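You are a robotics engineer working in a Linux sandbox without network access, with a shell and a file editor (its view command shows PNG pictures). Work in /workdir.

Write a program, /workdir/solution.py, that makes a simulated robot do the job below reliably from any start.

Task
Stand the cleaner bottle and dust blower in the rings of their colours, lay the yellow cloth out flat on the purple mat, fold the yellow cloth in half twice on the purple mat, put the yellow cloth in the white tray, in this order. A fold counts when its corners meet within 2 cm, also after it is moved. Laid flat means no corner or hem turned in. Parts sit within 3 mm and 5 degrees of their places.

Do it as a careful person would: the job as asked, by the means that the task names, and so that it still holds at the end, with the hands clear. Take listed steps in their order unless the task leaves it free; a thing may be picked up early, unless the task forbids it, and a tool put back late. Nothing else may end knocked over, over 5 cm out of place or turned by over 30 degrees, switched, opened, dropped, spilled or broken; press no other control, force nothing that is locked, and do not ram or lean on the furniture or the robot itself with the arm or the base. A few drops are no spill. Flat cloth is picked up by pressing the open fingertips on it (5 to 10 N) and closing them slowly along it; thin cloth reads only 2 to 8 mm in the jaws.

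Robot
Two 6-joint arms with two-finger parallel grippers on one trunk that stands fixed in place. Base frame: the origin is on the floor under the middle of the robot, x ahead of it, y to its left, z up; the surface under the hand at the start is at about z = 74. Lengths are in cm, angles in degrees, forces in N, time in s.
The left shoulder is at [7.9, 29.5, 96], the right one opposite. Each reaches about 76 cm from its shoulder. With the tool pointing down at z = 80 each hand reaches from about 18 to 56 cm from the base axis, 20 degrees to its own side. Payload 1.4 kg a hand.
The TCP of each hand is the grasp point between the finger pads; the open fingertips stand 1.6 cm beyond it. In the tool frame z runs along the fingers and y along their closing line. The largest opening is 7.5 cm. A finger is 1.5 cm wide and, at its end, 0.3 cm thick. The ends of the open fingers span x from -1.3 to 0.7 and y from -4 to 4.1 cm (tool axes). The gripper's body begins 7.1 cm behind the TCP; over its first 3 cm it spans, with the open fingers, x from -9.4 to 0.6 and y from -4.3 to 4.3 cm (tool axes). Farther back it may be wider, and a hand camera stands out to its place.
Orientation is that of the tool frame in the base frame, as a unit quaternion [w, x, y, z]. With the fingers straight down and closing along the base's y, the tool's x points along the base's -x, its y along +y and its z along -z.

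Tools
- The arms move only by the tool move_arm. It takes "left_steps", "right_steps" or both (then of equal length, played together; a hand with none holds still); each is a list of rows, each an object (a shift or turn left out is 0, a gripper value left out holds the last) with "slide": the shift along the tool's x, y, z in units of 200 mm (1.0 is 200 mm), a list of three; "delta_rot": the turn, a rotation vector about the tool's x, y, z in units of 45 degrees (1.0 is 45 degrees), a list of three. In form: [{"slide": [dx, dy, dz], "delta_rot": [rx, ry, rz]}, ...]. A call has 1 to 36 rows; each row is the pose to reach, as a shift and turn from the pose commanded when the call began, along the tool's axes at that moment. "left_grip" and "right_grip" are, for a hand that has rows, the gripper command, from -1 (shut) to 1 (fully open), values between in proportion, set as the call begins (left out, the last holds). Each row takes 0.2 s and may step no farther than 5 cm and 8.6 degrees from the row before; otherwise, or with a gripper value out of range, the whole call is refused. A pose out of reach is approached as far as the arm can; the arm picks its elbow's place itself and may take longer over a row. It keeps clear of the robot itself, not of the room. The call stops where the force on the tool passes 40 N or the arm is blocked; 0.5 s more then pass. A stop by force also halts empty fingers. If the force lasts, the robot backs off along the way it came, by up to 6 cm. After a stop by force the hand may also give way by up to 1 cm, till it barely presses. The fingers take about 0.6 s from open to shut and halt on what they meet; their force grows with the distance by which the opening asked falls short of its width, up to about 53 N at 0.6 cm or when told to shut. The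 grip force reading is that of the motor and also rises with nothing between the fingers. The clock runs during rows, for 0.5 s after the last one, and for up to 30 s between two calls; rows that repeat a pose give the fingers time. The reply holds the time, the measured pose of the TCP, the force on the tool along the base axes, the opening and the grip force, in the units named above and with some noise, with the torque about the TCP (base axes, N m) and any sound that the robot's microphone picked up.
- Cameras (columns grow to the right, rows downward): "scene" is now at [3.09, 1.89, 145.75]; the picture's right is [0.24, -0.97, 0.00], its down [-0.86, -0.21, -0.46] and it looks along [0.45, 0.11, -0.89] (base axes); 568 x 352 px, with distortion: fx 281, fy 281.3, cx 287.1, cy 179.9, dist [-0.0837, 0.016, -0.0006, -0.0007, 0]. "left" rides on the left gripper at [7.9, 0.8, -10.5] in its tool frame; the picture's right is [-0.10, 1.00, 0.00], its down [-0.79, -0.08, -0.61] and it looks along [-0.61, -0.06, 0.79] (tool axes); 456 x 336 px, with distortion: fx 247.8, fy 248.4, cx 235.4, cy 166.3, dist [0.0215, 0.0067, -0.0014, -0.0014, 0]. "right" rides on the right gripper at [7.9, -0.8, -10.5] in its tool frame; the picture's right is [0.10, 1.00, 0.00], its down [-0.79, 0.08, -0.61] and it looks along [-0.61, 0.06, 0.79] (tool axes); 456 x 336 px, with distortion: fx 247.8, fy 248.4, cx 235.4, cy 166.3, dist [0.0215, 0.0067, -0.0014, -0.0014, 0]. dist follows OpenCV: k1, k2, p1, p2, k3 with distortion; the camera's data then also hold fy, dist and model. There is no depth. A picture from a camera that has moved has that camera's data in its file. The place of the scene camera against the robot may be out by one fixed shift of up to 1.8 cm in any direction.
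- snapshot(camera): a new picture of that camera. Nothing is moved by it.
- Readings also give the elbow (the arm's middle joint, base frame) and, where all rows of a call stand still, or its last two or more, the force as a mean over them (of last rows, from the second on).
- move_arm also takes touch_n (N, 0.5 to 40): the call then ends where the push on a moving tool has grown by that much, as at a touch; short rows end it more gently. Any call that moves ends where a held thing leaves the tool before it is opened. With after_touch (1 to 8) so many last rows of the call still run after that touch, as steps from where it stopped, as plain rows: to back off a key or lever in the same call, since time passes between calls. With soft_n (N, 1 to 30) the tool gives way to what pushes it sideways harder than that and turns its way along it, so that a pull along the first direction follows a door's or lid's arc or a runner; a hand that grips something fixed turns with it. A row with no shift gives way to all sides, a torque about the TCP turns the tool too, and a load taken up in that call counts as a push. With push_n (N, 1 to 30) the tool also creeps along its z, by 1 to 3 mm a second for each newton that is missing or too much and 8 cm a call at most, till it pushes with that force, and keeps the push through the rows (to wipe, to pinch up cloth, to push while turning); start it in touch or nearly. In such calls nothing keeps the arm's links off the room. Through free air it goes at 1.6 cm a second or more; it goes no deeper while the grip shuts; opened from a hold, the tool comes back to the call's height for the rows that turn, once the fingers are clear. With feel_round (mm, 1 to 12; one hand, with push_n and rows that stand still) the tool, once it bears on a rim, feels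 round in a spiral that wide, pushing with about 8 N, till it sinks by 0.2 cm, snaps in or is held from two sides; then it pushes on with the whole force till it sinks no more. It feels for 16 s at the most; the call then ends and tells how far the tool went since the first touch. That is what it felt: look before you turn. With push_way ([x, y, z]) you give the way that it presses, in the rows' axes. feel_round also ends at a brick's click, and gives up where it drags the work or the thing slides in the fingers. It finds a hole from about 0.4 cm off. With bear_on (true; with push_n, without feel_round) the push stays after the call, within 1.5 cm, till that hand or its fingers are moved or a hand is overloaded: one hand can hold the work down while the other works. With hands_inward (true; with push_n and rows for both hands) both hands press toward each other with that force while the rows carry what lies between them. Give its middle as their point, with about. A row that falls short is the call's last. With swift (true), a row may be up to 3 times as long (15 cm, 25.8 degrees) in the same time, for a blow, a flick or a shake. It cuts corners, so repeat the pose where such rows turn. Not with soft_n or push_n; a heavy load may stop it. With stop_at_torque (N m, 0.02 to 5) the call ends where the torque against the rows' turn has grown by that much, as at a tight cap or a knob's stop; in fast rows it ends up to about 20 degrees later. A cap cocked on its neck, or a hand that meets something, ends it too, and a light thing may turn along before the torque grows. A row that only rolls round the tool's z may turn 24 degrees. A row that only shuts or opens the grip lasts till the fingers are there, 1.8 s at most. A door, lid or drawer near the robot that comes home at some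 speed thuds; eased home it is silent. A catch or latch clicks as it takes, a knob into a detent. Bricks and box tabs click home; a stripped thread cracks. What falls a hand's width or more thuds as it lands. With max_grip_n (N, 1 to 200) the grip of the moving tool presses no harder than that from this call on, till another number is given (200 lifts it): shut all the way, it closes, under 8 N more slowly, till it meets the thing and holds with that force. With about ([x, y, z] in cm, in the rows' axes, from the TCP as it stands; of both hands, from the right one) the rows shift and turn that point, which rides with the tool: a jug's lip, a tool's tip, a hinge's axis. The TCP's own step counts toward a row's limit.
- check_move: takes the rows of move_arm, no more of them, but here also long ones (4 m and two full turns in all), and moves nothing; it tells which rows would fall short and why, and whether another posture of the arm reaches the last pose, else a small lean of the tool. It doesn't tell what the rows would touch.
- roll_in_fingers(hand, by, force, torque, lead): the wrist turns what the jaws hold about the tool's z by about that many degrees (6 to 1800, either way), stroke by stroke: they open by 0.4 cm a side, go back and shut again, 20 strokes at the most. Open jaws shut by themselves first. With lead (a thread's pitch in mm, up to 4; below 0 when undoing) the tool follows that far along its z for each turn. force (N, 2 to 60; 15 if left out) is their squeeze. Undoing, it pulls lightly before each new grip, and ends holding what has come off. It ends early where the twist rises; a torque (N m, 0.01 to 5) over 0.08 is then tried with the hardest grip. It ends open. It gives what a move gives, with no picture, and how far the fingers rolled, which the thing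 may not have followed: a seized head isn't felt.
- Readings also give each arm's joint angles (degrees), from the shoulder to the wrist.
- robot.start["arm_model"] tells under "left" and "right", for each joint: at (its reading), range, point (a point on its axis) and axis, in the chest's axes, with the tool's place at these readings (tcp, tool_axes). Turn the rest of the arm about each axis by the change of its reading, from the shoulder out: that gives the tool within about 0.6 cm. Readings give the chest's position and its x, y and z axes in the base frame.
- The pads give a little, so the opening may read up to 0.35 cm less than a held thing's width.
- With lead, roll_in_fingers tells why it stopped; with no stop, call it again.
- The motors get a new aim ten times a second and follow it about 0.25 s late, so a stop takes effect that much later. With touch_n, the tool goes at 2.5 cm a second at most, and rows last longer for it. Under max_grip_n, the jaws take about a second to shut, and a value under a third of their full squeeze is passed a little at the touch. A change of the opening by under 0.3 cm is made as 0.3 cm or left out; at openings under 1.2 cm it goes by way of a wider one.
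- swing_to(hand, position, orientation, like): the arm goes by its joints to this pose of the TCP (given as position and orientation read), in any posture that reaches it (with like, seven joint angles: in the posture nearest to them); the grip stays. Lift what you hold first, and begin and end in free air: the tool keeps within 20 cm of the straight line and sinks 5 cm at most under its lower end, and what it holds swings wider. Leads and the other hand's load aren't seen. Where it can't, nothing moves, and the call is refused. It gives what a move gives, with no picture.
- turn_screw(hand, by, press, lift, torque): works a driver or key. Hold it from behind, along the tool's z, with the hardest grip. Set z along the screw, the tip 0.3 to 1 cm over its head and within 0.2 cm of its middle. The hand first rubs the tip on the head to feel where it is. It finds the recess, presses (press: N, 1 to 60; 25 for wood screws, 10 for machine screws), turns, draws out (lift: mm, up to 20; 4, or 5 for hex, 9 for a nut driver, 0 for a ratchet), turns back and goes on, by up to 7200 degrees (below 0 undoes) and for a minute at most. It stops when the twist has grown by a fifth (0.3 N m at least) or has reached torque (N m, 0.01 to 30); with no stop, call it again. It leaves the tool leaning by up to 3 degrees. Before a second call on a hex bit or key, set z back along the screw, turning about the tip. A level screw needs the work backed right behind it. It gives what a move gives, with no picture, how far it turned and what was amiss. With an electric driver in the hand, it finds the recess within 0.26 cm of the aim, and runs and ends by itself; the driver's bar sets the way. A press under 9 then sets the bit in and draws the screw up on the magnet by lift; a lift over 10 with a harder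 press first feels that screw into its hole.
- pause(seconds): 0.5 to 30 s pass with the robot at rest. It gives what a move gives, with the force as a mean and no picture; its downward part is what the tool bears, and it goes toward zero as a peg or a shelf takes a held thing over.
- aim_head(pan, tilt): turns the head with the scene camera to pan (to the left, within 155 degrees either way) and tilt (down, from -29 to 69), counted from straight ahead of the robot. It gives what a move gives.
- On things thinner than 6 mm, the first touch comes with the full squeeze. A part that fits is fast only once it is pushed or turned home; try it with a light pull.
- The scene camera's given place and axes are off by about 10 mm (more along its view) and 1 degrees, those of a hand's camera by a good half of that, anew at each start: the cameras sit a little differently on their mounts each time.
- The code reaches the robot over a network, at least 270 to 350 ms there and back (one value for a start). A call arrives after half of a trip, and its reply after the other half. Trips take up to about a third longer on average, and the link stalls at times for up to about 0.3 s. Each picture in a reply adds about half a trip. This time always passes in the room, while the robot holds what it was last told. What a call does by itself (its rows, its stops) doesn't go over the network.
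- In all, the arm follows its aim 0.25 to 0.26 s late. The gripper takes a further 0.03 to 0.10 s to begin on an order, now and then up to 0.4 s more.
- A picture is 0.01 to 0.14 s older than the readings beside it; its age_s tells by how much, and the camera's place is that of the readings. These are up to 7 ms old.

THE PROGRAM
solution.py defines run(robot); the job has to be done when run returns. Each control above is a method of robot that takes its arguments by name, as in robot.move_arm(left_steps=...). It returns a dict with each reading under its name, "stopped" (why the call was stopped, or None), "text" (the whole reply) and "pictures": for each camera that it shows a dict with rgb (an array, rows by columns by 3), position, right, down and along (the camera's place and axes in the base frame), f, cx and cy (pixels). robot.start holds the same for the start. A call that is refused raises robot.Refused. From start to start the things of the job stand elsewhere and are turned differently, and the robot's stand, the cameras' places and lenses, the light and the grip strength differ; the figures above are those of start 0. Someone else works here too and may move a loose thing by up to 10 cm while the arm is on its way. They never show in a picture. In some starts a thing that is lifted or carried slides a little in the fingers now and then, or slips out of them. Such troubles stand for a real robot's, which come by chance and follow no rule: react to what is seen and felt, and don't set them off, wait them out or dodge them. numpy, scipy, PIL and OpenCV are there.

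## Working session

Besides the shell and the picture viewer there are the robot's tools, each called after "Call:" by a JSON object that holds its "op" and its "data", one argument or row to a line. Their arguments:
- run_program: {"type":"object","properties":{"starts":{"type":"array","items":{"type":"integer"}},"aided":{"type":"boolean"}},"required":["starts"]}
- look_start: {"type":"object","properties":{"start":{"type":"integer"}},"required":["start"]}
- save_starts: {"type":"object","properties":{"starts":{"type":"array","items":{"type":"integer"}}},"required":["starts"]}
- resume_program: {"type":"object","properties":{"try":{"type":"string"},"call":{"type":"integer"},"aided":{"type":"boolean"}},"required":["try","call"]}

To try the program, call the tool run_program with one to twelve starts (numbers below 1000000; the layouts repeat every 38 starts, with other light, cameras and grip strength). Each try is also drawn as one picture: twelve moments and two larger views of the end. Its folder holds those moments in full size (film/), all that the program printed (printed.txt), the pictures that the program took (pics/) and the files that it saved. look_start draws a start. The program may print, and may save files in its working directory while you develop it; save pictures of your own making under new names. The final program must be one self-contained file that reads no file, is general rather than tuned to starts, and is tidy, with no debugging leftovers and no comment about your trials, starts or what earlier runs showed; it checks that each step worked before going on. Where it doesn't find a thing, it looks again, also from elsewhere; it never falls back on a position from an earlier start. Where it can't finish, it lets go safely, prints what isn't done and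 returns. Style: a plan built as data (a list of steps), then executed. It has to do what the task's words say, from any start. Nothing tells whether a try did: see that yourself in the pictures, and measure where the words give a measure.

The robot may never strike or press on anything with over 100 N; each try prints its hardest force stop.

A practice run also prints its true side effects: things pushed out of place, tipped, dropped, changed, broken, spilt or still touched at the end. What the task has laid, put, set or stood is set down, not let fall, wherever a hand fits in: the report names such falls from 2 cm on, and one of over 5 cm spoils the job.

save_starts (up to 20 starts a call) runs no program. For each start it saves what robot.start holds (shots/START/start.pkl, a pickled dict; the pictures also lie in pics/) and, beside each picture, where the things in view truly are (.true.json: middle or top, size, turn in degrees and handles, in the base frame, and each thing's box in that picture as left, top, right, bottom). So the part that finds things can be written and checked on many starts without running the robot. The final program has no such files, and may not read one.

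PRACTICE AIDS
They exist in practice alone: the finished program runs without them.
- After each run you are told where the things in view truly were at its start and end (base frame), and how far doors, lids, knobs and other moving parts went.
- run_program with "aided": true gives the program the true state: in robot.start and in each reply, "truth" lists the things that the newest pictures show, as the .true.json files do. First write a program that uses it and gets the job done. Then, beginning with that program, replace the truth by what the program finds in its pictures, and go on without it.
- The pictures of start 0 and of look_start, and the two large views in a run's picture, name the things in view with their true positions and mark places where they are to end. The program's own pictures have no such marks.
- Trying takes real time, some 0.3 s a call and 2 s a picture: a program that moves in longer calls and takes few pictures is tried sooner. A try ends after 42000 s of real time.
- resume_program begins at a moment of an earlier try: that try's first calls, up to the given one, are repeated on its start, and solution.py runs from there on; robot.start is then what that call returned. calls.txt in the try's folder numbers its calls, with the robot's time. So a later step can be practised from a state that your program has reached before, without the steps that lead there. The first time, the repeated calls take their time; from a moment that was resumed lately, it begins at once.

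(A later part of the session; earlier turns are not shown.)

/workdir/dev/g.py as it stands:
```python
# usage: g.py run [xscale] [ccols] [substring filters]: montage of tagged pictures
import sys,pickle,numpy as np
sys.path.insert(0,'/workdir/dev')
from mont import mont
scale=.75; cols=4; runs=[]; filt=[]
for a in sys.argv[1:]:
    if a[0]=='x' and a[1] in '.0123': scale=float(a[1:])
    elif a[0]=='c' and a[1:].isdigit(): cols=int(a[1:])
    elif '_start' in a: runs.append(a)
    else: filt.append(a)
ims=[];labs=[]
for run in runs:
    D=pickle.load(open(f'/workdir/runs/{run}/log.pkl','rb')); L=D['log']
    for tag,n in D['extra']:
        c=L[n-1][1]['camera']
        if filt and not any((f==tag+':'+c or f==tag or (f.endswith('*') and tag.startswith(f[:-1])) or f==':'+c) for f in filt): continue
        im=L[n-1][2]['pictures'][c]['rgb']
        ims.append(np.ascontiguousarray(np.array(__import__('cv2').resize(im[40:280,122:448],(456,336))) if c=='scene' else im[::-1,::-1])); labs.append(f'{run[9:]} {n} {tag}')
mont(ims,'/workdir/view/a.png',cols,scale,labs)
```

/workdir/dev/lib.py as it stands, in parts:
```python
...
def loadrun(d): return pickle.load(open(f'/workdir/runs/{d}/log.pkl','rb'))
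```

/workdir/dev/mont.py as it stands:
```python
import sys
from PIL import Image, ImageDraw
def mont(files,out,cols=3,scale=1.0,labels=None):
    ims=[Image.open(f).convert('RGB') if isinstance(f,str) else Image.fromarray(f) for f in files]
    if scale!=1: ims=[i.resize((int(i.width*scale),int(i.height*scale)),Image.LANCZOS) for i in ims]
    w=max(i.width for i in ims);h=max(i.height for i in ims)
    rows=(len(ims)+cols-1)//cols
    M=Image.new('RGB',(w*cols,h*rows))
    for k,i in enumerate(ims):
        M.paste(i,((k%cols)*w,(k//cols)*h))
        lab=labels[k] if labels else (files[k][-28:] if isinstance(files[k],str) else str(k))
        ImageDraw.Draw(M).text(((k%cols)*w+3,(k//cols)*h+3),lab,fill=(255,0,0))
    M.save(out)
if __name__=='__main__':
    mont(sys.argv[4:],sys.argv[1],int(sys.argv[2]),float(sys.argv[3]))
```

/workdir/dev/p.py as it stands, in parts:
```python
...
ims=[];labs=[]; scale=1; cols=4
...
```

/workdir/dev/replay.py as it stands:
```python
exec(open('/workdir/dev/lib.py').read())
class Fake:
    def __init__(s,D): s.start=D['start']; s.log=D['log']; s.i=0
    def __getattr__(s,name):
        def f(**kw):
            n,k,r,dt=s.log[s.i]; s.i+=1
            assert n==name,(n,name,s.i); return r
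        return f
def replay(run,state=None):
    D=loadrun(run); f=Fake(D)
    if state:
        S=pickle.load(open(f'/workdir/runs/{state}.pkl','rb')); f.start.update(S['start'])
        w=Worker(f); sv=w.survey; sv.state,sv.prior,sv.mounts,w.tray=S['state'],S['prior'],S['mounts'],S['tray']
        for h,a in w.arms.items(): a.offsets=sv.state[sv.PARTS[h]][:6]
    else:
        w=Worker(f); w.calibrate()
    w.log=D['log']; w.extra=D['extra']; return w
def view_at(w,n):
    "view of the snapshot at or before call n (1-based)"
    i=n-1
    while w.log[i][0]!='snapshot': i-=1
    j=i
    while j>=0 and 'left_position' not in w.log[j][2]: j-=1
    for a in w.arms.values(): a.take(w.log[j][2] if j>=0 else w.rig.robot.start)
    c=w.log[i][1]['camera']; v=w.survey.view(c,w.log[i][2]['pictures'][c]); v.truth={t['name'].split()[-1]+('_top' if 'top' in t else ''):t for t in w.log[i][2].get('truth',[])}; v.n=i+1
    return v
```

View /workdir/view/a.png

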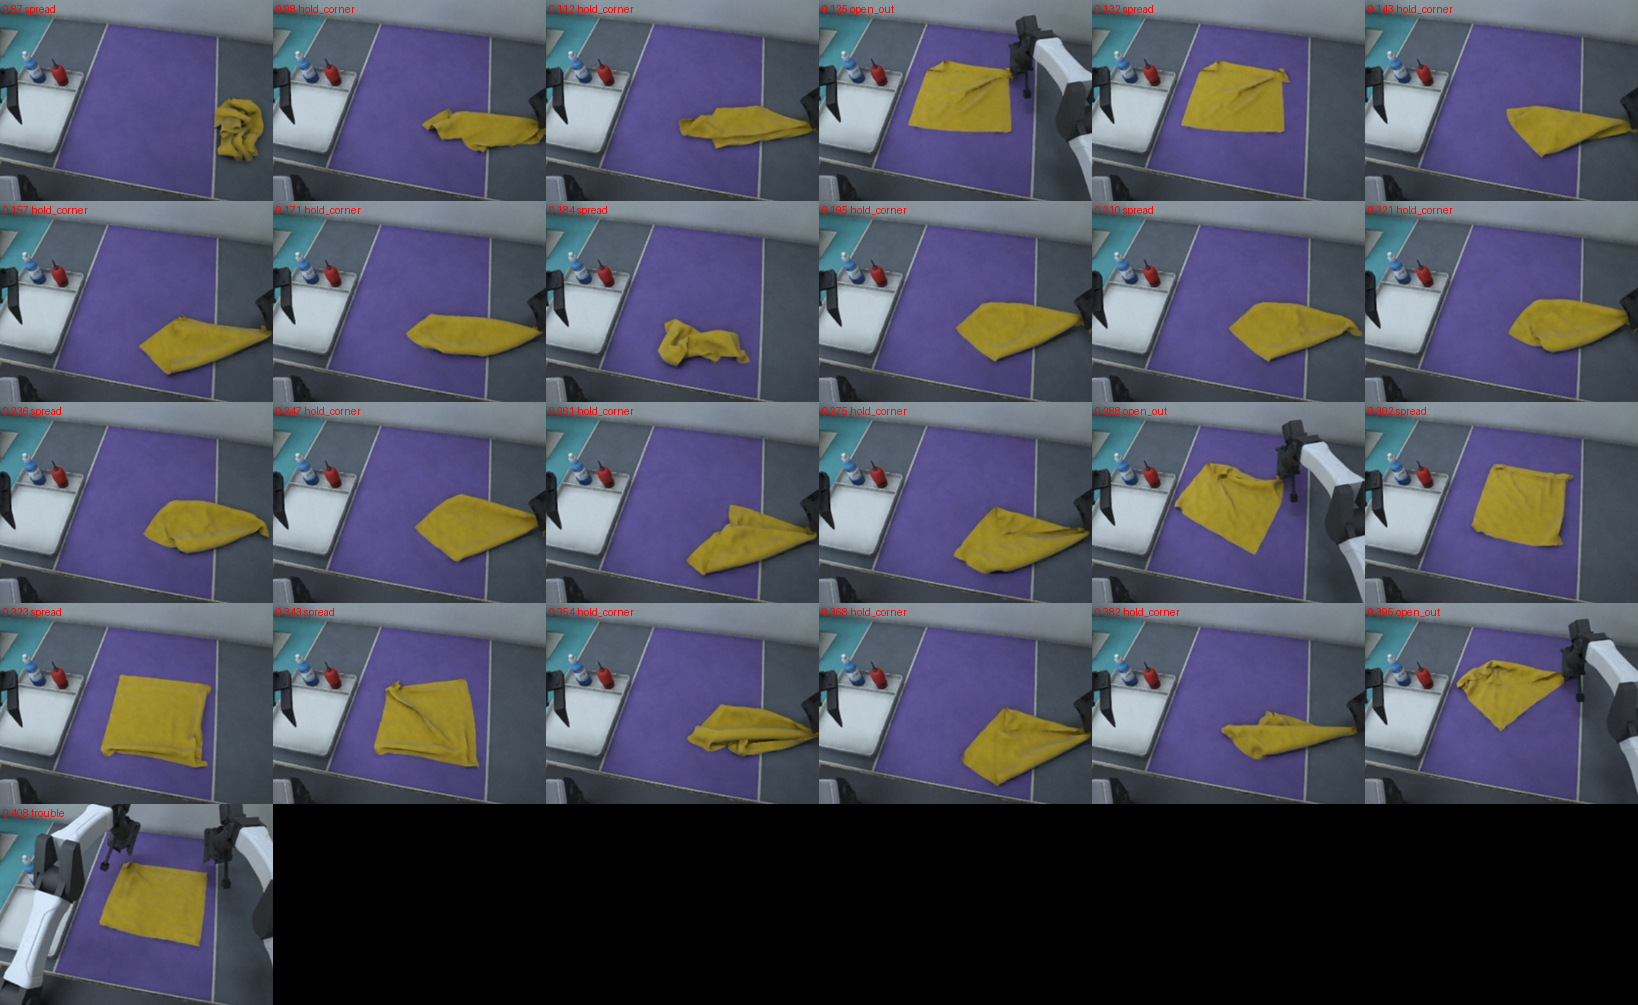

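```bash
cd /workdir && python dev/top.py 018_start0 018_start0/stood 125 302 323 408 && cp view/a.png view/b.png; for s in 2 3 7; do echo == $s; sed -n '/saved stood/,$p' runs/018_start$s/dbg.txt | grep -v 'hold_corner\|trail\|setback>' | cut -c1-150; done
```

```text
== 2
[86] saved stood
[87]   <spread> t=149 open 0.25 top 6.0 (33.4 -27.6 0.1) (28.5 -36.6 1.2) (48.1 -33.4 0.1) (38.8 -23.5 0.1) sides [10.2 19.9 13.6  6.8]
[87] flat? False share 0.260 sides [25.4 12.7 20.1 11.2] diag [22.7 28.1] ang [118, 98, 134, 96] dev -3.1/0.0 -0.9/0.6 -2.4/0.0 -1.2/0.4
[87] -- open_out ()
[94] pinched right [ 28.78 -26.19] yaw -56 lean 8 gap 0.28 13.1
[108] pinched right [43.79 -6.84] yaw -80 lean 8 gap 0.13 50.7
[118] pinched left [ 50.02 -13.99] yaw -85 lean 44 gap 0.26 12.6
[125]   <open_out> t=270 open 0.75 top 3.0 (34.9 25.2 0.1) (32.2 0.2 0.5) (63.6 0.5 2.7) (55.6 21.4 0.1) sides [25.1 31.5 22.5 21. ]
[132] pinched left [34.45  2.16] yaw 42 lean 8 gap 0.23 13.6
[139]   <spread> t=314 open 0.85 top 2.6 (34.7 20.9 0.7) (68.2 20.6 2.6) (65.4 -13.1 1.0) (38.5 -14.5 0.8) sides [33.6 33.9 26.9 35.6]
[139] flat? False share 0.873 sides [29.4 33.9 35.  35.2] diag [47.  47.3] ang [102, 53, 73, 101] dev -0.3/2.7 -0.9/1.8 -0.5/0.1 -1.2/0.0
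[139] -- lay_again (False)
[146] pinched left [36.8  18.85] yaw -45 lean 8 gap 0.28 6.2
[153]    STOPPED stopped in row 2 (right hand): the held thing left the tool; the commanded pose is now the measured one
[153] SETBACK the cloth did not come along [0.28, 0.1]
[159]   <spread> t=361 open 0.82 top 3.7 (34.0 20.2 1.4) (65.9 21.2 3.2) (65.2 -12.4 3.7) (37.5 -13.2 0.9) sides [32.  33.6 27.9 33.6]
[159] flat? False share 0.834 sides [30.4 33.9 33.2 32.9] diag [46.  46.2] ang [100, 65, 86, 91] dev -0.3/1.0 -0.4/1.0 -0.3/0.3 -0.2/0.0
[159] -- open_out ()
[166] pinched right [ 36.89 -10.55] yaw 45 lean 8 gap 0.25 10.6
[176] pinched left [33.65 -4.21] yaw -67 lean 8 gap 0.14 50.4
[183]   <open_out> t=436 open 0.72 top 2.4 (50.2 19.0 0.7) (46.6 31.6 0.1) (33.3 -1.2 0.3) (61.9 -10.1 2.3) sides [13.1 35.4 30.  31.4]
[190] pinched left [35.98 -0.06] yaw 27 lean 8 gap 0.26 12.3
[197]   <spread> t=480 open 0.68 top 3.0 (46.9 -4.2 0.1) (37.3 18.5 1.0) (64.7 20.7 1.3) (69.0 -12.1 2.4) sides [24.7 27.5 33.1 23.6]
[197] flat? False share 0.707 sides [32.6 32.9 30.4 22.8] diag [37.4 45.7] ang [139, 50, 97, 98] dev -0.9/1.1 -0.8/0.2 -0.5/0.3 -1.3/0.0
[197] -- lay_again (False)
[204] pinched left [39.57 16.29] yaw -44 lean 8 gap 0.19 49.7
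[211] pinched right [39.6  -1.65] yaw 44 lean 8 gap 0.36 49.5
[212] SETBACK the cloth did not come along [0.19, 0.34]
[216]    REACH right hand row 5 (row 5: the arm can't take that pose from this posture; short by 1.1 cm and 0.0 degrees)
[218]   <spread> t=534 open 0.33 top 5.3 (59.9 -7.9 0.1) (54.2 7.1 0.1) (67.5 9.9 0.1) (74.6 -8.2 0.1) sides [16.  13.6 19.4 14.7]
[218] flat? False share 0.361 sides [20.7 23.1 17.1 20.5] diag [28.9 28.7] ang [124, 90, 114, 118] dev -1.1/0.6 -1.1/2.4 -1.2/0.0 -1.7/0.0
[218] -- open_out ()
[220] SETBACK the yellow cloth is not where it was seen [7.49, 4.0]
[225]   <spread> t=547 open 0.33 top 5.3 (59.9 -7.9 0.1) (54.2 7.1 0.1) (67.5 9.9 0.1) (74.6 -8.2 0.1) sides [16.  13.6 19.4 14.7]
[225] flat? False share 0.361 sides [20.7 23.1 17.  20.5] diag [28.9 28.7] ang [124, 90, 115, 118] dev -1.2/0.6 -1.1/2.4 -1.2/0.0 -1.8/0.0
[225] -- open_out ()
[227] SETBACK the yellow cloth is not where it was seen [3.98, 4.0]
[232]   <spread> t=559 open 0.33 top 5.3 (59.9 -7.9 0.1) (54.2 7.1 0.1) (67.5 9.9 0.1) (74.6 -8.2 0.1) sides [16.  13.6 19.4 14.7]
[232] flat? False share 0.361 sides [20.7 23.1 17.1 20.5] diag [28.8 28.7] ang [125, 91, 115, 118] dev -1.2/0.6 -1.1/2.4 -1.2/0.0 -1.8/0.0
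[232] -- open_out ()
[239] pinched right [ 55.48 -10.17] yaw 71 lean 31 gap 0.37 50.2
[253] pinched right [44.6  -2.74] yaw -71 lean 8 gap 0.32 49.9
[262] SETBACK the yellow cloth is not where it was seen [3.98, 3.94]
[267]   <spread> t=650 open 0.32 top 3.8 (41.1 8.1 1.0) (44.2 -13.9 0.1) (44.3 -34.3 0.1) (39.5 -3.5 0.1) sides [22.2 20.4 31.2 11.7]
[267] flat? False share 0.335 sides [ 4.6 42.4  6.2 40.5] diag [43.5 40.1] ang [52, 153, 99, 137] dev -1.4/0.0 -8.7/0.0 -0.6/0.0 -1.2/2.0
[267] -- open_out ()
[269] SETBACK the yellow cloth is not where it was seen [3.98, 4.0]
[272] TROUBLE the yellow cloth does not lie flat
[273]   <trouble> t=659 open 0.32 top 3.8 (41.1 8.1 1.0) (44.2 -13.9 0.1) (44.3 -34.3 0.1) (39.5 -3.5 0.1) sides [22.2 20.4 31.2 11.7]
== 3
[85] saved stood
[86]   <spread> t=139 open 0.26 top 5.8 (37.6 -23.0 0.1) (34.5 -32.7 0.1) (47.2 -29.7 0.5) (43.7 -19.1 0.1) sides [10.2 13.1 11.1  7.3]
[86] flat? False share 0.256 sides [19.3 10.3 22.5 12.4] diag [24.  23.4] ang [129, 159, 129, 101] dev -2.3/0.0 -1.8/0.0 -4.1/0.2 -1.6/0.3
[86] -- open_out ()
[93] pinched right [ 37.23 -20.54] yaw -81 lean 8 gap 0.2 58.5
[107] pinched right [37.89 -8.54] yaw 61 lean 8 gap 0.24 58.0
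[121] pinched right [35.85 -5.08] yaw -59 lean 8 gap 0.27 13.9
[131] pinched left [ 32.8  -10.63] yaw -74 lean 8 gap 0.31 25.3
[138]   <open_out> t=291 open 0.70 top 3.3 (59.9 -10.0 1.5) (34.0 -3.1 0.1) (40.3 25.6 0.1) (61.0 16.8 0.2) sides [26.9 29.4 22.5 26.9]
[145] pinched left [36.48 -1.57] yaw 30 lean 8 gap 0.17 58.2
[152]   <spread> t=331 open 0.69 top 2.6 (64.7 -16.2 2.2) (66.8 17.0 2.6) (33.9 15.0 0.1) (42.5 -5.4 1.4) sides [33.3 33.  22.1 24.7]
[152] flat? False share 0.713 sides [28.9 33.2 34.4 26.3] diag [40.7 45.4] ang [114, 64, 84, 98] dev -0.3/3.9 -1.4/0.8 -0.5/0.2 -1.2/0.0
[152] -- lay_again (False)
[159] pinched left [35.88 13.23] yaw -39 lean 8 gap 0.2 15.3
[166]    STOPPED stopped in row 2 (right hand): the held thing left the tool; the commanded pose is now the measured one
[166] SETBACK the cloth did not come along [0.2, 0.0]
[172]   <spread> t=373 open 0.67 top 2.8 (64.4 -15.8 2.6) (62.8 17.4 0.8) (33.5 14.9 0.1) (42.1 -4.9 1.3) sides [33.3 29.4 21.6 24.9]
[172] flat? False share 0.679 sides [29.1 33.  31.5 25.3] diag [37.9 45.3] ang [116, 77, 97, 91] dev -0.6/2.8 -1.4/0.0 -0.5/0.0 -0.7/0.1
[172] -- open_out ()
[179] pinched right [36.43 13.47] yaw -58 lean 0 gap 0.34 11.5
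[189] pinched left [31.77 -8.7 ] yaw -73 lean 8 gap 0.27 8.5
[196]   <open_out> t=450 open 0.55 top 4.0 (44.7 17.8 0.4) (55.2 14.2 3.2) (59.5 -12.6 1.7) (38.2 -0.4 2.0) sides [11.5 27.2 24.6 19.4]
[203] SETBACK the cloth did not come along [0.0, 0.31]
[209]   <spread> t=474 open 0.50 top 4.2 (44.7 17.8 0.4) (54.8 14.3 3.0) (52.9 -13.3 0.1) (38.2 -0.4 2.0) sides [11.  27.7 19.6 19.4]
[209] flat? False share 0.521 sides [23.7 28.7 19.9 27.1] diag [32.4 38.1] ang [128, 101, 115, 102] dev -3.7/0.1 -0.7/0.6 -0.7/0.0 -2.1/0.0
[209] -- open_out ()
[216] pinched right [ 59.43 -10.42] yaw -41 lean 38 gap 0.2 57.9
[230] pinched right [34.77  0.07] yaw 58 lean 8 gap 0.27 13.0
[244] pinched right [33.36  2.93] yaw 82 lean 8 gap 0.2 57.8
[258] pinched right [40.01  1.43] yaw -258 lean 8 gap 0.37 11.6
[265] SETBACK no corner of the cloth came free [7.51, 3.98]
[270]   <spread> t=637 open 0.38 top 4.3 (38.8 -35.3 1.9) (36.5 -21.0 0.1) (28.9 3.7 0.1) (43.5 -11.1 0.6) sides [14.6 25.8 20.8 24.7]
[270] flat? False share 0.357 sides [ 3.1 43.3  1.6 42.6] diag [42.1 43.8] ang [127, 97, 92, 62] dev -0.6/0.0 -11.3/0.0 -0.3/0.0 -2.2/0.0
[270] -- open_out ()
[277] pinched right [30.11  2.12] yaw -250 lean 8 gap 0.24 58.3
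[291] pinched right [31.42  1.78] yaw 87 lean 8 gap 0.27 10.9
[305] pinched right [38.26  2.15] yaw 89 lean 8 gap 0.24 57.6
[319] pinched right [47.5   1.21] yaw 58 lean 8 gap 0.24 58.0
[326] SETBACK no corner of the cloth came free [4.01, 3.91]
[331]   <spread> t=794 open 0.40 top 3.1 (38.2 -42.5 3.1) (32.9 -11.0 0.9) (46.0 4.9 1.2) (46.0 -13.3 1.3) sides [32.  20.6 18.2 30.3]
[331] flat? False share 0.391 sides [ 4.6 49.  25.  32.6] diag [46.8 36.5] ang [164, 40, 51, 108] dev -0.4/0.0 -2.2/2.2 -0.7/0.8 -1.2/0.0
[331] -- open_out ()
[338] pinched right [ 29.53 -11.24] yaw -26 lean 0 gap 0.24 14.4
[352] pinched right [47.31  0.29] yaw 88 lean 8 gap 0.27 12.5
[366] SETBACK the cloth did not come along [4.01, 0.0]
[371]   <spread> t=899 open 0.49 top 3.2 (43.2 -15.9 0.1) (32.9 4.7 0.3) (44.9 -9.3 1.6) (36.6 -37.3 3.2) sides [23.  18.5 29.3 22.6]
[371] flat? False share 0.490 sides [ 2.6 42.7 11.4 37.3] diag [43.7 37. ] ang [74, 102, 111, 133] dev -0.2/0.0 -15.1/0.2 -1.0/0.0 -0.9/0.0
[371] -- open_out ()
[378] pinched right [ 36.94 -36.67] yaw -52 lean 8 gap 0.31 58.0
[392]    STOPPED stopped in row 2 (right hand): the held thing left the tool; the commanded pose is now the measured one
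[392] SETBACK the cloth did not come along [4.01, 0.0]
[397]   <spread> t=963 open 0.42 top 5.2 (40.2 -15.8 0.4) (42.4 -1.6 0.1) (35.3 -13.5 0.9) (35.4 -36.6 5.2) sides [14.4 13.9 23.5 21.9]
[397] flat? False share 0.430 sides [ 3.3 38.5 21.6 29.8] diag [40.5 29.4] ang [95, 118, 100, 127] dev -0.8/0.0 -7.1/0.4 -1.0/0.0 -1.7/0.0
[397] -- open_out ()
[404] pinched right [42.41 -3.98] yaw 81 lean 8 gap 0.27 7.1
[418] SETBACK the cloth did not come along [4.01, 0.0]
[421] TROUBLE the yellow cloth does not lie flat
[422]   <trouble> t=1028 open 0.35 top 4.1 (35.4 -9.0 3.8) (39.8 -34.7 2.5) (26.2 -8.9 0.3) (39.5 2.2 0.1) sides [26.1 29.2 17.3 12.5]
== 7
[85] saved stood
[86]   <spread> t=144 open 0.25 top 7.3 (45.4 -26.4 0.1) (37.8 -33.9 0.1) (52.6 -37.0 0.1) (49.3 -25.3 0.6) sides [10.7 15.1 12.1  4.2]
[86] flat? False share 0.251 sides [ 9.3 22.3 11.4 20.5] diag [23.3 24.2] ang [153, 124, 117, 145] dev -1.3/0.0 -3.5/0.0 -1.4/0.2 -3.0/0.0
[86] -- open_out ()
[93] pinched right [ 45.59 -24.55] yaw -97 lean 8 gap 0.28 50.9
[107] pinched right [37.35 -9.58] yaw 83 lean 8 gap 0.28 6.8
[121] pinched right [45.44  0.8 ] yaw 78 lean 8 gap 0.3 9.5
[135] pinched right [45.61  1.02] yaw 56 lean 8 gap 0.28 50.7
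[142] SETBACK no corner of the cloth came free [7.5, 3.98]
[147]   <spread> t=319 open 0.47 top 2.7 (50.2 1.2 1.7) (25.5 -11.9 0.9) (37.8 -32.1 1.7) (29.1 -14.0 0.1) sides [27.9 23.6 20.1 26. ]
[147] flat? False share 0.475 sides [ 9.5 39.4  4.1 39.6] diag [38.2 41.6] ang [175, 114, 137, 95] dev -2.3/0.0 -1.0/0.0 -0.7/0.1 -14.5/0.0
[147] -- open_out ()
[154] pinched right [49.91 -0.04] yaw 74 lean 16 gap 0.25 51.5
[168] pinched right [39.12  0.71] yaw -266 lean 8 gap 0.28 18.3
[182] pinched right [33.42  1.73] yaw -263 lean 8 gap 0.25 14.7
[192] SETBACK the cloth did not come along [0.0, 0.25]
[198]   <spread> t=464 open 0.54 top 3.3 (37.7 -41.4 1.2) (31.6 -17.7 0.1) (25.0 6.3 0.9) (48.7 -8.7 0.1) sides [24.5 24.9 28.1 34.5]
[198] flat? False share 0.521 sides [ 0.7 49.2  0.9 49.2] diag [49.2 49.2] ang [83, 84, 84, 84] dev -0.1/0.0 -18.0/0.0 -0.1/0.0 -4.9/0.0
[198] -- open_out ()
[205] pinched right [ 37.41 -39.31] yaw -72 lean 16 gap 0.28 14.7
[219] pinched right [39.24  3.38] yaw 53 lean 8 gap 0.2 50.9
[233] pinched right [42.04  0.86] yaw -268 lean 8 gap 0.2 51.0
[247] pinched right [46.61  1.43] yaw 77 lean 8 gap 0.3 50.9
[254] SETBACK no corner of the cloth came free [7.5, 4.0]
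[259]   <spread> t=632 open 0.33 top 3.4 (44.0 1.6 0.1) (40.8 -11.5 0.9) (40.2 -35.0 2.1) (35.8 -14.3 1.4) sides [13.5 23.5 21.2 17.9]
[259] flat? False share 0.332 sides [ 5.9 39.8 18.  32.5] diag [42.4 32.4] ang [108, 108, 74, 141] dev -1.3/0.0 -0.9/2.3 -0.9/0.0 -2.9/0.0
[259] -- open_out ()
[266] pinched right [44.02 -0.66] yaw 61 lean 8 gap 0.2 50.6
[280] pinched right [49.26  0.22] yaw 89 lean 16 gap 0.25 51.3
[294] pinched right [31.4   0.48] yaw -257 lean 8 gap 0.3 50.5
[308] pinched right [34.84  0.94] yaw -268 lean 8 gap 0.28 50.8
[315] SETBACK no corner of the cloth came free [4.0, 3.98]
[320]   <spread> t=794 open 0.42 top 3.6 (47.9 0.6 0.2) (42.5 -12.7 0.7) (39.8 -35.8 2.9) (28.4 -16.1 0.1) sides [14.3 23.4 22.9 25.6]
[320] flat? False share 0.413 sides [ 6.2 42.3 10.9 34.8] diag [42.2 36.2] ang [146, 118, 67, 171] dev -0.9/0.0 -1.5/0.1 -0.5/0.0 -10.5/0.0
[320] -- open_out ()
[327] pinched right [ 29.71 -17.38] yaw -34 lean 0 gap 0.2 11.9
[328]    STOPPED stopped in row 10 (right hand): the held thing left the tool; the commanded pose is now the measured one
[328] SETBACK the cloth did not come along [4.0, 0.0]
[333]   <spread> t=823 open 0.34 top 5.2 (48.0 0.5 0.1) (36.3 -11.2 0.5) (24.5 -26.6 2.0) (23.9 2.8 0.1) sides [16.5 19.5 29.5 24.2]
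[333] flat? False share 0.335 sides [17.  36.4 24.8 15.6] diag [32.2 30.4] ang [172, 44, 66, 86] dev -2.2/0.0 -0.7/4.1 -0.6/4.2 -1.9/0.0
[333] -- open_out ()
[340] pinched right [46.75 -1.11] yaw 22 lean 8 gap 0.25 51.1
[354] pinched right [43.21  0.56] yaw 60 lean 8 gap 0.3 50.9
[368] pinched right [47.78 -2.06] yaw 68 lean 8 gap 0.23 51.1
[382] pinched right [46.85 -1.31] yaw 60 lean 8 gap 0.25 50.6
[389] SETBACK no corner of the cloth came free [4.0, 4.05]
[394]   <spread> t=986 open 0.34 top 2.9 (38.9 0.8 0.1) (26.2 -14.6 0.1) (40.2 -35.5 1.7) (29.7 -14.9 0.3) sides [20.  25.2 23.1 18.2]
[394] flat? False share 0.341 sides [ 6.1 36.8  7.4 38.9] diag [35.5 41.2] ang [146, 112, 160, 78] dev -0.8/0.0 -2.4/0.0 -1.3/0.0 -9.2/1.3
[394] -- open_out ()
[401] pinched right [ 36.87 -39.25] yaw -75 lean 16 gap 0.45 17.1
[415] pinched right [35.68 -0.14] yaw -259 lean 8 gap 0.23 50.3
[429] pinched right [36.42  2.18] yaw 66 lean 8 gap 0.3 51.2
[443] pinched right [49.08 -1.64] yaw 61 lean 8 gap 0.3 50.7
[450] SETBACK no corner of the cloth came free [4.0, 3.98]
[455]   <spread> t=1150 open 0.36 top 3.5 (35.9 -33.2 1.5) (32.9 -14.9 0.9) (41.8 1.6 1.0) (31.4 -13.8 3.1) sides [18.5 18.7 18.7 20. ]
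[455] flat? False share 0.364 sides [ 3.9 38.1  5.7 40.5] diag [38.  41.1] ang [133, 105, 132, 38] dev -0.7/0.0 -2.9/0.0 -0.5/1.0 -10.7/1.2
[455] -- open_out ()
[462] pinched right [ 30.95 -14.29] yaw -21 lean 8 gap 0.25 5.3
[472] pinched left [28.03 -6.48] yaw -68 lean 8 gap 0.17 50.8
[479]   <open_out> t=1228 open 0.56 top 3.8 (36.0 2.2 1.2) (55.4 25.6 1.2) (45.5 11.3 0.9) (63.1 -14.7 2.5) sides [30.3 17.3 31.5 32. ]
[486] pinched left [38.83  2.79] yaw 12 lean 8 gap 0.28 5.1
[491] TROUBLE the yellow cloth does not lie flat
[492]   <trouble> t=1270 open 0.72 top 3.4 (62.7 14.6 2.2) (35.2 13.2 0.1) (46.4 -13.4 0.1) (66.7 -13.8 2.3) sides [27.6 29.  20.4 28.7]
```

View /workdir/view/b.png

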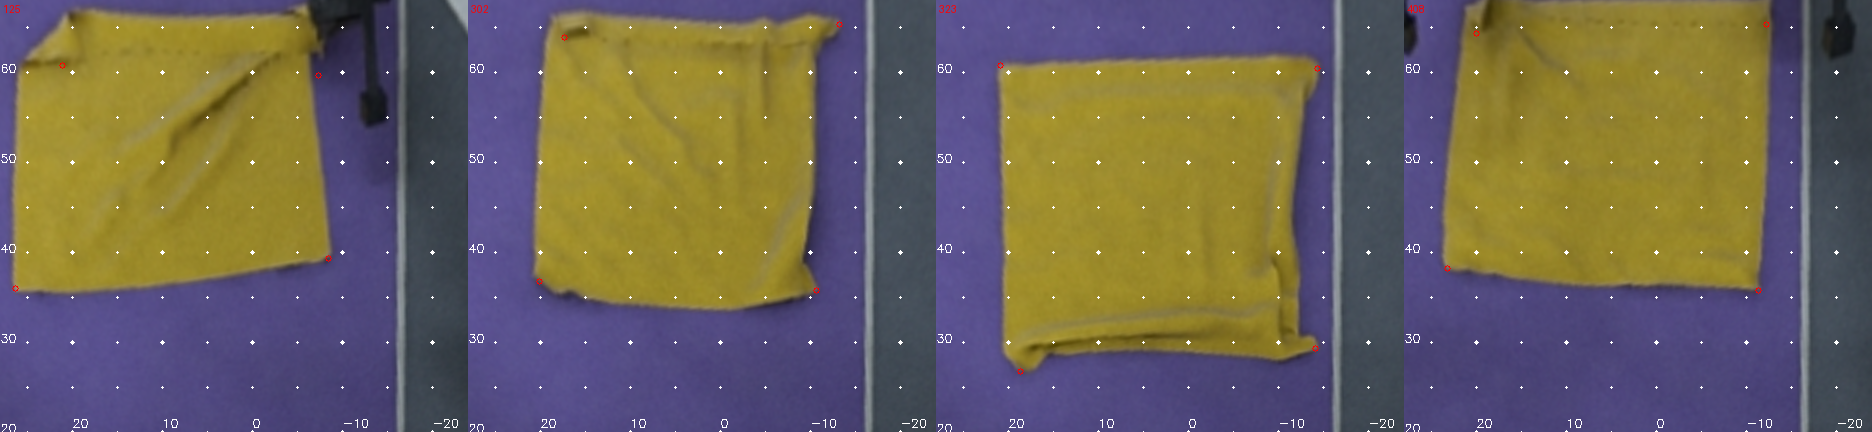

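```bash
cd /workdir && python dev/g.py 018_start0 x.6 c6 pinch_corner
```

```text
(no output)
```

View /workdir/view/a.png

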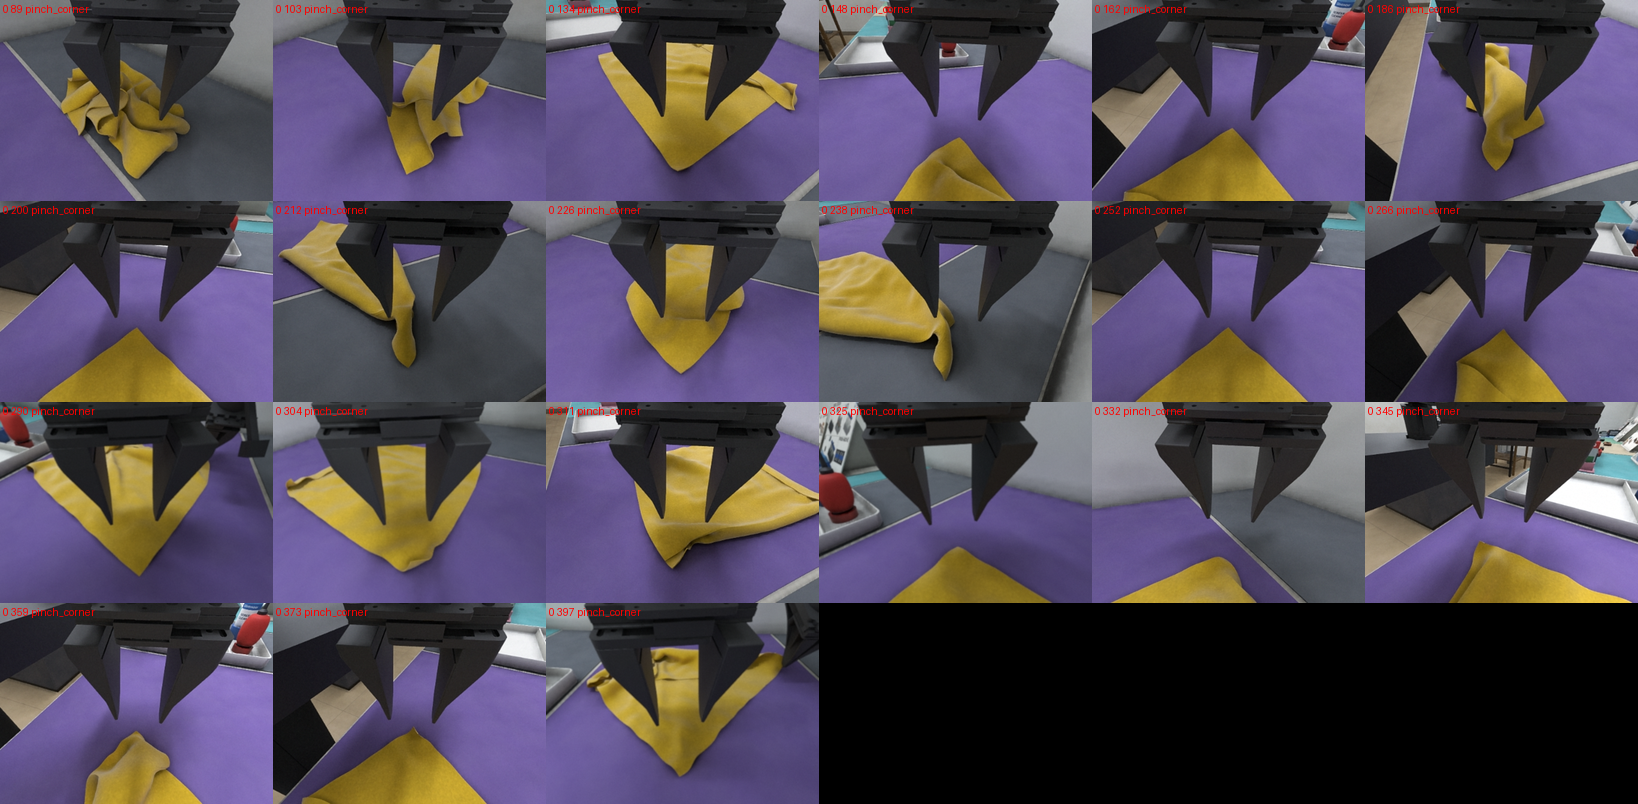

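```bash
cd /workdir && cat dev/lib.py && cat > /tmp/f.py <<'EOF'
exec(open('/workdir/dev/lib.py').read())
run,a,b=sys.argv[1],int(sys.argv[2]),int(sys.argv[3])
D=loadrun(run)
for i,(n,k,r,dt) in enumerate(D['log'][a-1:b],a):
    if n=='snapshot': continue
    print(i,{x:(np.round(y,2).tolist() if not isinstance(y,str) else y) for x,y in k.items() if x!='push_way'},'t %.1f'%r['t'],'L',r['left_finger_gap'],r['left_finger_force'],'R',r['right_finger_gap'],r['right_finger_force'],'zR %.2f'%r['right_position'][2],r['right_ft_force'],(r['stopped'] or '')[:40])
EOF
python /tmp/f.py 018_start0 88 124; python /tmp/f.py 018_start0 199 205
```

```text
import sys,json,glob,os,pickle
sys.path.insert(0,'/workdir/dev')
for f in sorted(glob.glob('/workdir/src/*.py')): exec(compile(open(f).read(),f,'exec'))
from mont import mont
from PIL import Image
np.set_printoptions(suppress=True,linewidth=200,precision=2)
def start(s):
    d=pickle.load(open(f'/workdir/shots/{s}/start.pkl','rb')); T={}
    for c in ['scene','left','right']:
        for t in json.load(open(f'/workdir/shots/{s}/pics/000_{c}.true.json'))['things']:
            T[t['name'].split()[-1]+('_top' if 'top' in t else '')]=t
    return d,T
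def loadpic(f):
    p=json.load(open(f[:-4]+'.json')); p['rgb']=np.array(Image.open(f).convert('RGB')); return p
def loadrun(d): return pickle.load(open(f'/workdir/runs/{d}/log.pkl','rb'))
88 {'max_grip_n': 200, 'right_steps': 9, 'right_grip': 0.07} t 147.3 L 7.5 0.0 R 4.0 0.0 zR 83.36 [-1.2, -0.4, 0.7] 
90 {'right_steps': 4} t 149.4 L 7.5 0.0 R 4.0 0.0 zR 77.64 [-0.5, 0.0, 1.4] 
91 {'touch_n': 3.5, 'right_steps': 9} t 151.7 L 7.5 0.2 R 4.0 0.1 zR 76.09 [0.5, -0.9, 3.8] stopped in row 7 (right hand): the force
92 {'push_n': 6, 'right_steps': 4} t 153.3 L 7.5 0.0 R 4.0 0.1 zR 76.00 [-0.9, 0.2, 9.3] 
93 {'push_n': 6, 'right_steps': 8, 'right_grip': -1.0} t 160.6 L 7.5 0.1 R 0.38 11.8 zR 76.00 [0.0, -0.2, 7.2] 
94 {'right_steps': 2} t 161.8 L 7.5 0.1 R 0.3 7.1 zR 77.25 [1.6, 0.1, -2.1] 
95 {'right_steps': 29} t 168.5 L 7.5 0.1 R 0.29 6.2 zR 128.02 [0.9, 1.3, 2.1] 
96 {'right_steps': 36} t 176.6 L 7.5 0.1 R 0.29 5.7 zR 85.79 [1.5, 1.3, -0.1] 
97 {'right_steps': 9} t 179.2 L 7.5 0.1 R 0.29 6.3 zR 79.49 [-3.1, -0.5, 0.3] 
99 {'right_steps': 8} t 182.2 L 7.5 0.1 R 0.29 6.5 zR 76.01 [-2.5, -0.2, 9.2] 
100 {'right_steps': 1, 'right_grip': 0.07} t 183.4 L 7.5 0.1 R 3.97 0.1 zR 76.15 [0.8, -1.2, 7.4] 
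101 {'right_steps': 5} t 185.3 L 7.5 0.0 R 3.98 0.0 zR 84.60 [-0.4, 0.3, -1.9] 
102 {'max_grip_n': 200, 'right_steps': 17, 'right_grip': 0.07} t 189.5 L 7.5 0.0 R 3.98 0.0 zR 83.48 [-3.0, -1.9, -0.1] 
104 {'right_steps': 4} t 191.7 L 7.5 0.0 R 3.98 0.0 zR 77.89 [-1.6, -1.0, 1.4] 
105 {'touch_n': 3.5, 'right_steps': 9} t 193.9 L 7.5 0.2 R 3.98 0.0 zR 76.52 [0.2, 0.1, 2.4] stopped in row 7 (right hand): the force
106 {'push_n': 6, 'right_steps': 4} t 195.5 L 7.5 0.1 R 3.98 0.4 zR 76.37 [-2.2, -2.3, 6.6] 
107 {'push_n': 6, 'right_steps': 8, 'right_grip': -1.0} t 202.7 L 7.5 0.1 R 0.29 8.9 zR 76.34 [0.0, 1.2, 7.4] 
108 {'right_steps': 2} t 204.0 L 7.5 0.1 R 0.28 8.8 zR 77.28 [3.6, 4.3, -1.5] 
109 {'right_steps': 28} t 210.5 L 7.5 0.0 R 0.28 9.3 zR 128.32 [1.1, 1.6, 1.7] 
110 {'right_steps': 36} t 218.6 L 7.5 0.0 R 0.28 8.7 zR 86.06 [1.2, 0.7, 0.3] 
111 {'right_steps': 9} t 221.3 L 7.5 0.1 R 0.28 8.8 zR 79.40 [-1.9, 0.1, 1.3] 
113 {'max_grip_n': 200, 'left_steps': 17, 'left_grip': 0.07} t 226.1 L 4.0 0.1 R 0.28 8.9 zR 79.37 [-2.3, 0.7, 0.9] 
114 {'left_steps': 4} t 227.7 L 4.0 0.1 R 0.28 8.6 zR 79.37 [-0.9, 0.4, -0.6] 
115 {'touch_n': 3.5, 'left_steps': 9} t 228.9 L 4.0 0.2 R 0.28 8.0 zR 79.38 [-1.7, 0.1, 0.5] stopped in row 2 (left hand): the force 
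116 {'push_n': 6, 'left_steps': 4} t 230.6 L 4.0 0.2 R 0.28 8.9 zR 79.38 [-1.0, 1.6, 0.4] 
117 {'push_n': 6, 'left_steps': 8, 'left_grip': -1.0} t 237.8 L 0.2 15.0 R 0.28 9.2 zR 79.38 [-1.4, 1.3, 0.5] 
118 {'left_steps': 1} t 238.8 L 0.19 14.9 R 0.28 8.6 zR 79.38 [-0.3, 0.4, 0.5] 
119 {'left_steps': 28, 'right_steps': 28} t 245.3 L 0.19 14.9 R 0.28 8.7 zR 113.62 [0.6, 2.3, 2.4] 
120 {'left_steps': 29, 'right_steps': 29} t 251.9 L 0.19 14.6 R 0.28 8.7 zR 78.84 [-7.7, -2.6, 0.6] 
121 {'left_steps': 5} t 253.8 L 0.19 14.5 R 0.28 8.5 zR 78.86 [-5.1, -0.8, 0.4] 
122 {'left_steps': 1, 'left_grip': 0.07} t 256.3 L 3.98 0.0 R 0.28 8.8 zR 78.86 [-4.2, -2.4, 1.0] 
123 {'left_steps': 5} t 258.3 L 3.98 0.1 R 0.28 8.9 zR 78.86 [-3.8, -0.8, 0.6] 
124 {'left_steps': 16, 'left_grip': 1.0} t 262.4 L 7.49 0.0 R 0.28 8.7 zR 78.85 [-3.4, -1.2, 0.1] 
199 {'max_grip_n': 200, 'right_steps': 15, 'right_grip': 0.07} t 464.7 L 7.48 0.0 R 4.04 0.0 zR 83.59 [-3.4, -2.8, -0.5] 
201 {'right_steps': 4} t 466.8 L 7.48 0.0 R 4.04 0.1 zR 77.95 [0.5, 0.6, 1.5] 
202 {'touch_n': 3.5, 'right_steps': 9} t 468.1 L 7.48 0.0 R 4.04 0.0 zR 77.66 [1.3, 0.0, -0.7] stopped in row 2 (right hand): the force
203 {'push_n': 6, 'right_steps': 4} t 469.8 L 7.48 0.1 R 4.04 0.1 zR 76.91 [-1.1, -0.5, 1.2] 
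204 {'push_n': 6, 'right_steps': 8, 'right_grip': -1.0} t 472.4 L 7.48 0.1 R 0.0 36.4 zR 76.29 [0.7, 1.4, 8.6] 
205 {'right_steps': 2} t 473.6 L 7.48 0.0 R 0.0 37.0 zR 77.02 [1.0, 0.7, -1.1] 
```

```bash
cd /workdir && cat runs/018_start0/calls.txt | sed -n 90,97p | cut -c1-400; ls runs/018_start0 | head -20; python - <<'EOF'
import pickle
D=pickle.load(open('/workdir/runs/018_start0/log.pkl','rb'))
for i in (92,93,94): print({k:v for k,v in D['log'][i-1][2].items() if k not in('pictures','truth') and 'left' not in k})
for l in D['log']:
    t=l[2].get('truth')
    if t:
        c=[x for x in t if 'cloth' in x['name']]
        if c: print(c); break
EOF
```

```text
90 149.4 s move_arm
91 151.7 s move_arm
92 153.3 s move_arm
93 160.6 s move_arm
94 161.8 s move_arm
95 168.5 s move_arm
96 176.6 s move_arm
97 179.2 s move_arm
calls.txt
dbg.txt
film
film.png
log.pkl
pics
printed.txt
solution.py
stood.pkl
{'stopped': None, 't': 153.3, 'right_position': [35.47, -18.85, 76.0], 'right_orientation': [0.086, 0.383, 0.92, -0.006], 'right_ft_force': [-0.9, 0.2, 9.3], 'right_mean force': [-0.56, -0.1, 7.38], 'right_ft_torque': [-0.12, 0.2, -0.03], 'right_finger_gap': 4.0, 'right_finger_force': 0.1, 'right_joint angles': [17.3, 27.0, 0.0, 126.0, 19.9, 96.9, 62.1], 'right_elbow': [19.29, -25.8, 119.49], "right joints allow a turn about the tool's z of": [50.0, -190.0], 'chest position': [0.0, 0.0, 96.01], 'chest axes': [[1.0, 0.0, 0.0001], [0.0, 1.0, -0.0001], [-0.0001, 0.0001, 1.0]], 'head pan, tilt': [11.3, 60.1]}
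{'stopped': None, 't': 160.6, 'right_position': [35.28, -18.84, 76.0], 'right_orientation': [0.082, 0.382, 0.921, -0.008], 'right_ft_force': [0.0, -0.2, 7.2], 'right_mean force': [0.04, 0.13, 7.62], 'right_ft_torque': [0.0, 0.11, 0.04], 'right_finger_gap': 0.38, 'right_finger_force': 11.8, 'right_joint angles': [17.3, 27.0, 0.0, 125.9, 20.4, 96.7, 62.0], 'right_elbow': [19.29, -25.8, 119.49], "right joints allow a turn about the tool's z of": [50.0, -190.0], 'chest position': [0.0, 0.0, 96.01], 'chest axes': [[1.0, 0.0, 0.0001], [0.0, 1.0, 0.0], [-0.0001, 0.0, 1.0]], 'head pan, tilt': [11.3, 60.1]}
{'stopped': None, 't': 161.8, 'right_position': [35.39, -18.82, 77.25], 'right_orientation': [0.089, 0.382, 0.92, -0.002], 'right_ft_force': [1.6, 0.1, -2.1], 'right_ft_torque': [-0.01, -0.03, 0.03], 'right_finger_gap': 0.3, 'right_finger_force': 7.1, 'right_joint angles': [17.3, 24.3, 0.0, 126.2, 21.7, 96.7, 62.0], 'right_elbow': [18.31, -26.21, 120.11], "right joints allow a turn about the tool's z of": [50.0, -190.0], 'chest position': [0.01, 0.0, 96.01], 'chest axes': [[1.0, 0.0, 0.0], [0.0, 1.0, 0.0], [0.0, 0.0, 1.0]], 'head pan, tilt': [11.3, 60.1]}
[{'name': 'yellow cloth', 'centre': [43.9, -23.8, 75.8], 'corners': [[55.1, -19.7, 74.4], [34.5, -16.9, 75.7], [33.5, -28.1, 74.9], [51.8, -31.2, 75.5]], 'top_z': 79.9, 'own_corners': [[37.6, -19.3, 74.1], [36.0, -30.8, 74.1], [51.3, -24.1, 74.1], [43.5, -15.6, 74.5]], 'lies_open': 0.25}]
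```

```bash
cd /workdir && cat dev/p.py && cat > /tmp/z.py <<'EOF'
exec(open('/workdir/dev/lib.py').read())
D=loadrun('018_start0'); ims=[]
for n,(x,y) in ((89,(200,200)),(103,(215,215)),(212,(215,225)),(238,(200,235)),(311,(230,220)),(397,(225,230))):
    l=D['log'][n-1]; im=l[2]['pictures'][l[1]['camera']]['rgb'][::-1,::-1]
    ims.append(cv2.resize(np.ascontiguousarray(im[y-90:y+90,x-110:x+110]),None,fx=2.5,fy=2.5,interpolation=cv2.INTER_CUBIC))
mont(ims,'/workdir/view/a.png',3,1,['']*6)
EOF
python /tmp/z.py
```

```text
# usage: p.py run idx idx ... (call numbers as in dbg.txt; nearest snapshot at or before)
import sys,pickle,numpy as np
sys.path.insert(0,'/workdir/dev')
from mont import mont
ims=[];labs=[]; scale=1; cols=4
for a in sys.argv[1:]:
    if a.startswith('x'): scale=float(a[1:]); continue
    if a.startswith('c'): cols=int(a[1:]); continue
    if '_' in a: run=a; L=pickle.load(open(f'/workdir/runs/{a}/log.pkl','rb'))['log']; continue
    i=int(a)-1
    while L[i][0]!='snapshot': i-=1
    c=L[i][1]['camera']; im=L[i][2]['pictures'][c]['rgb']
    ims.append(np.ascontiguousarray(im[:,56:512] if c=='scene' else im[::-1,::-1])); labs.append(f'{run} {i+1}')
mont(ims,'/workdir/view/a.png',cols,scale,labs)
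```

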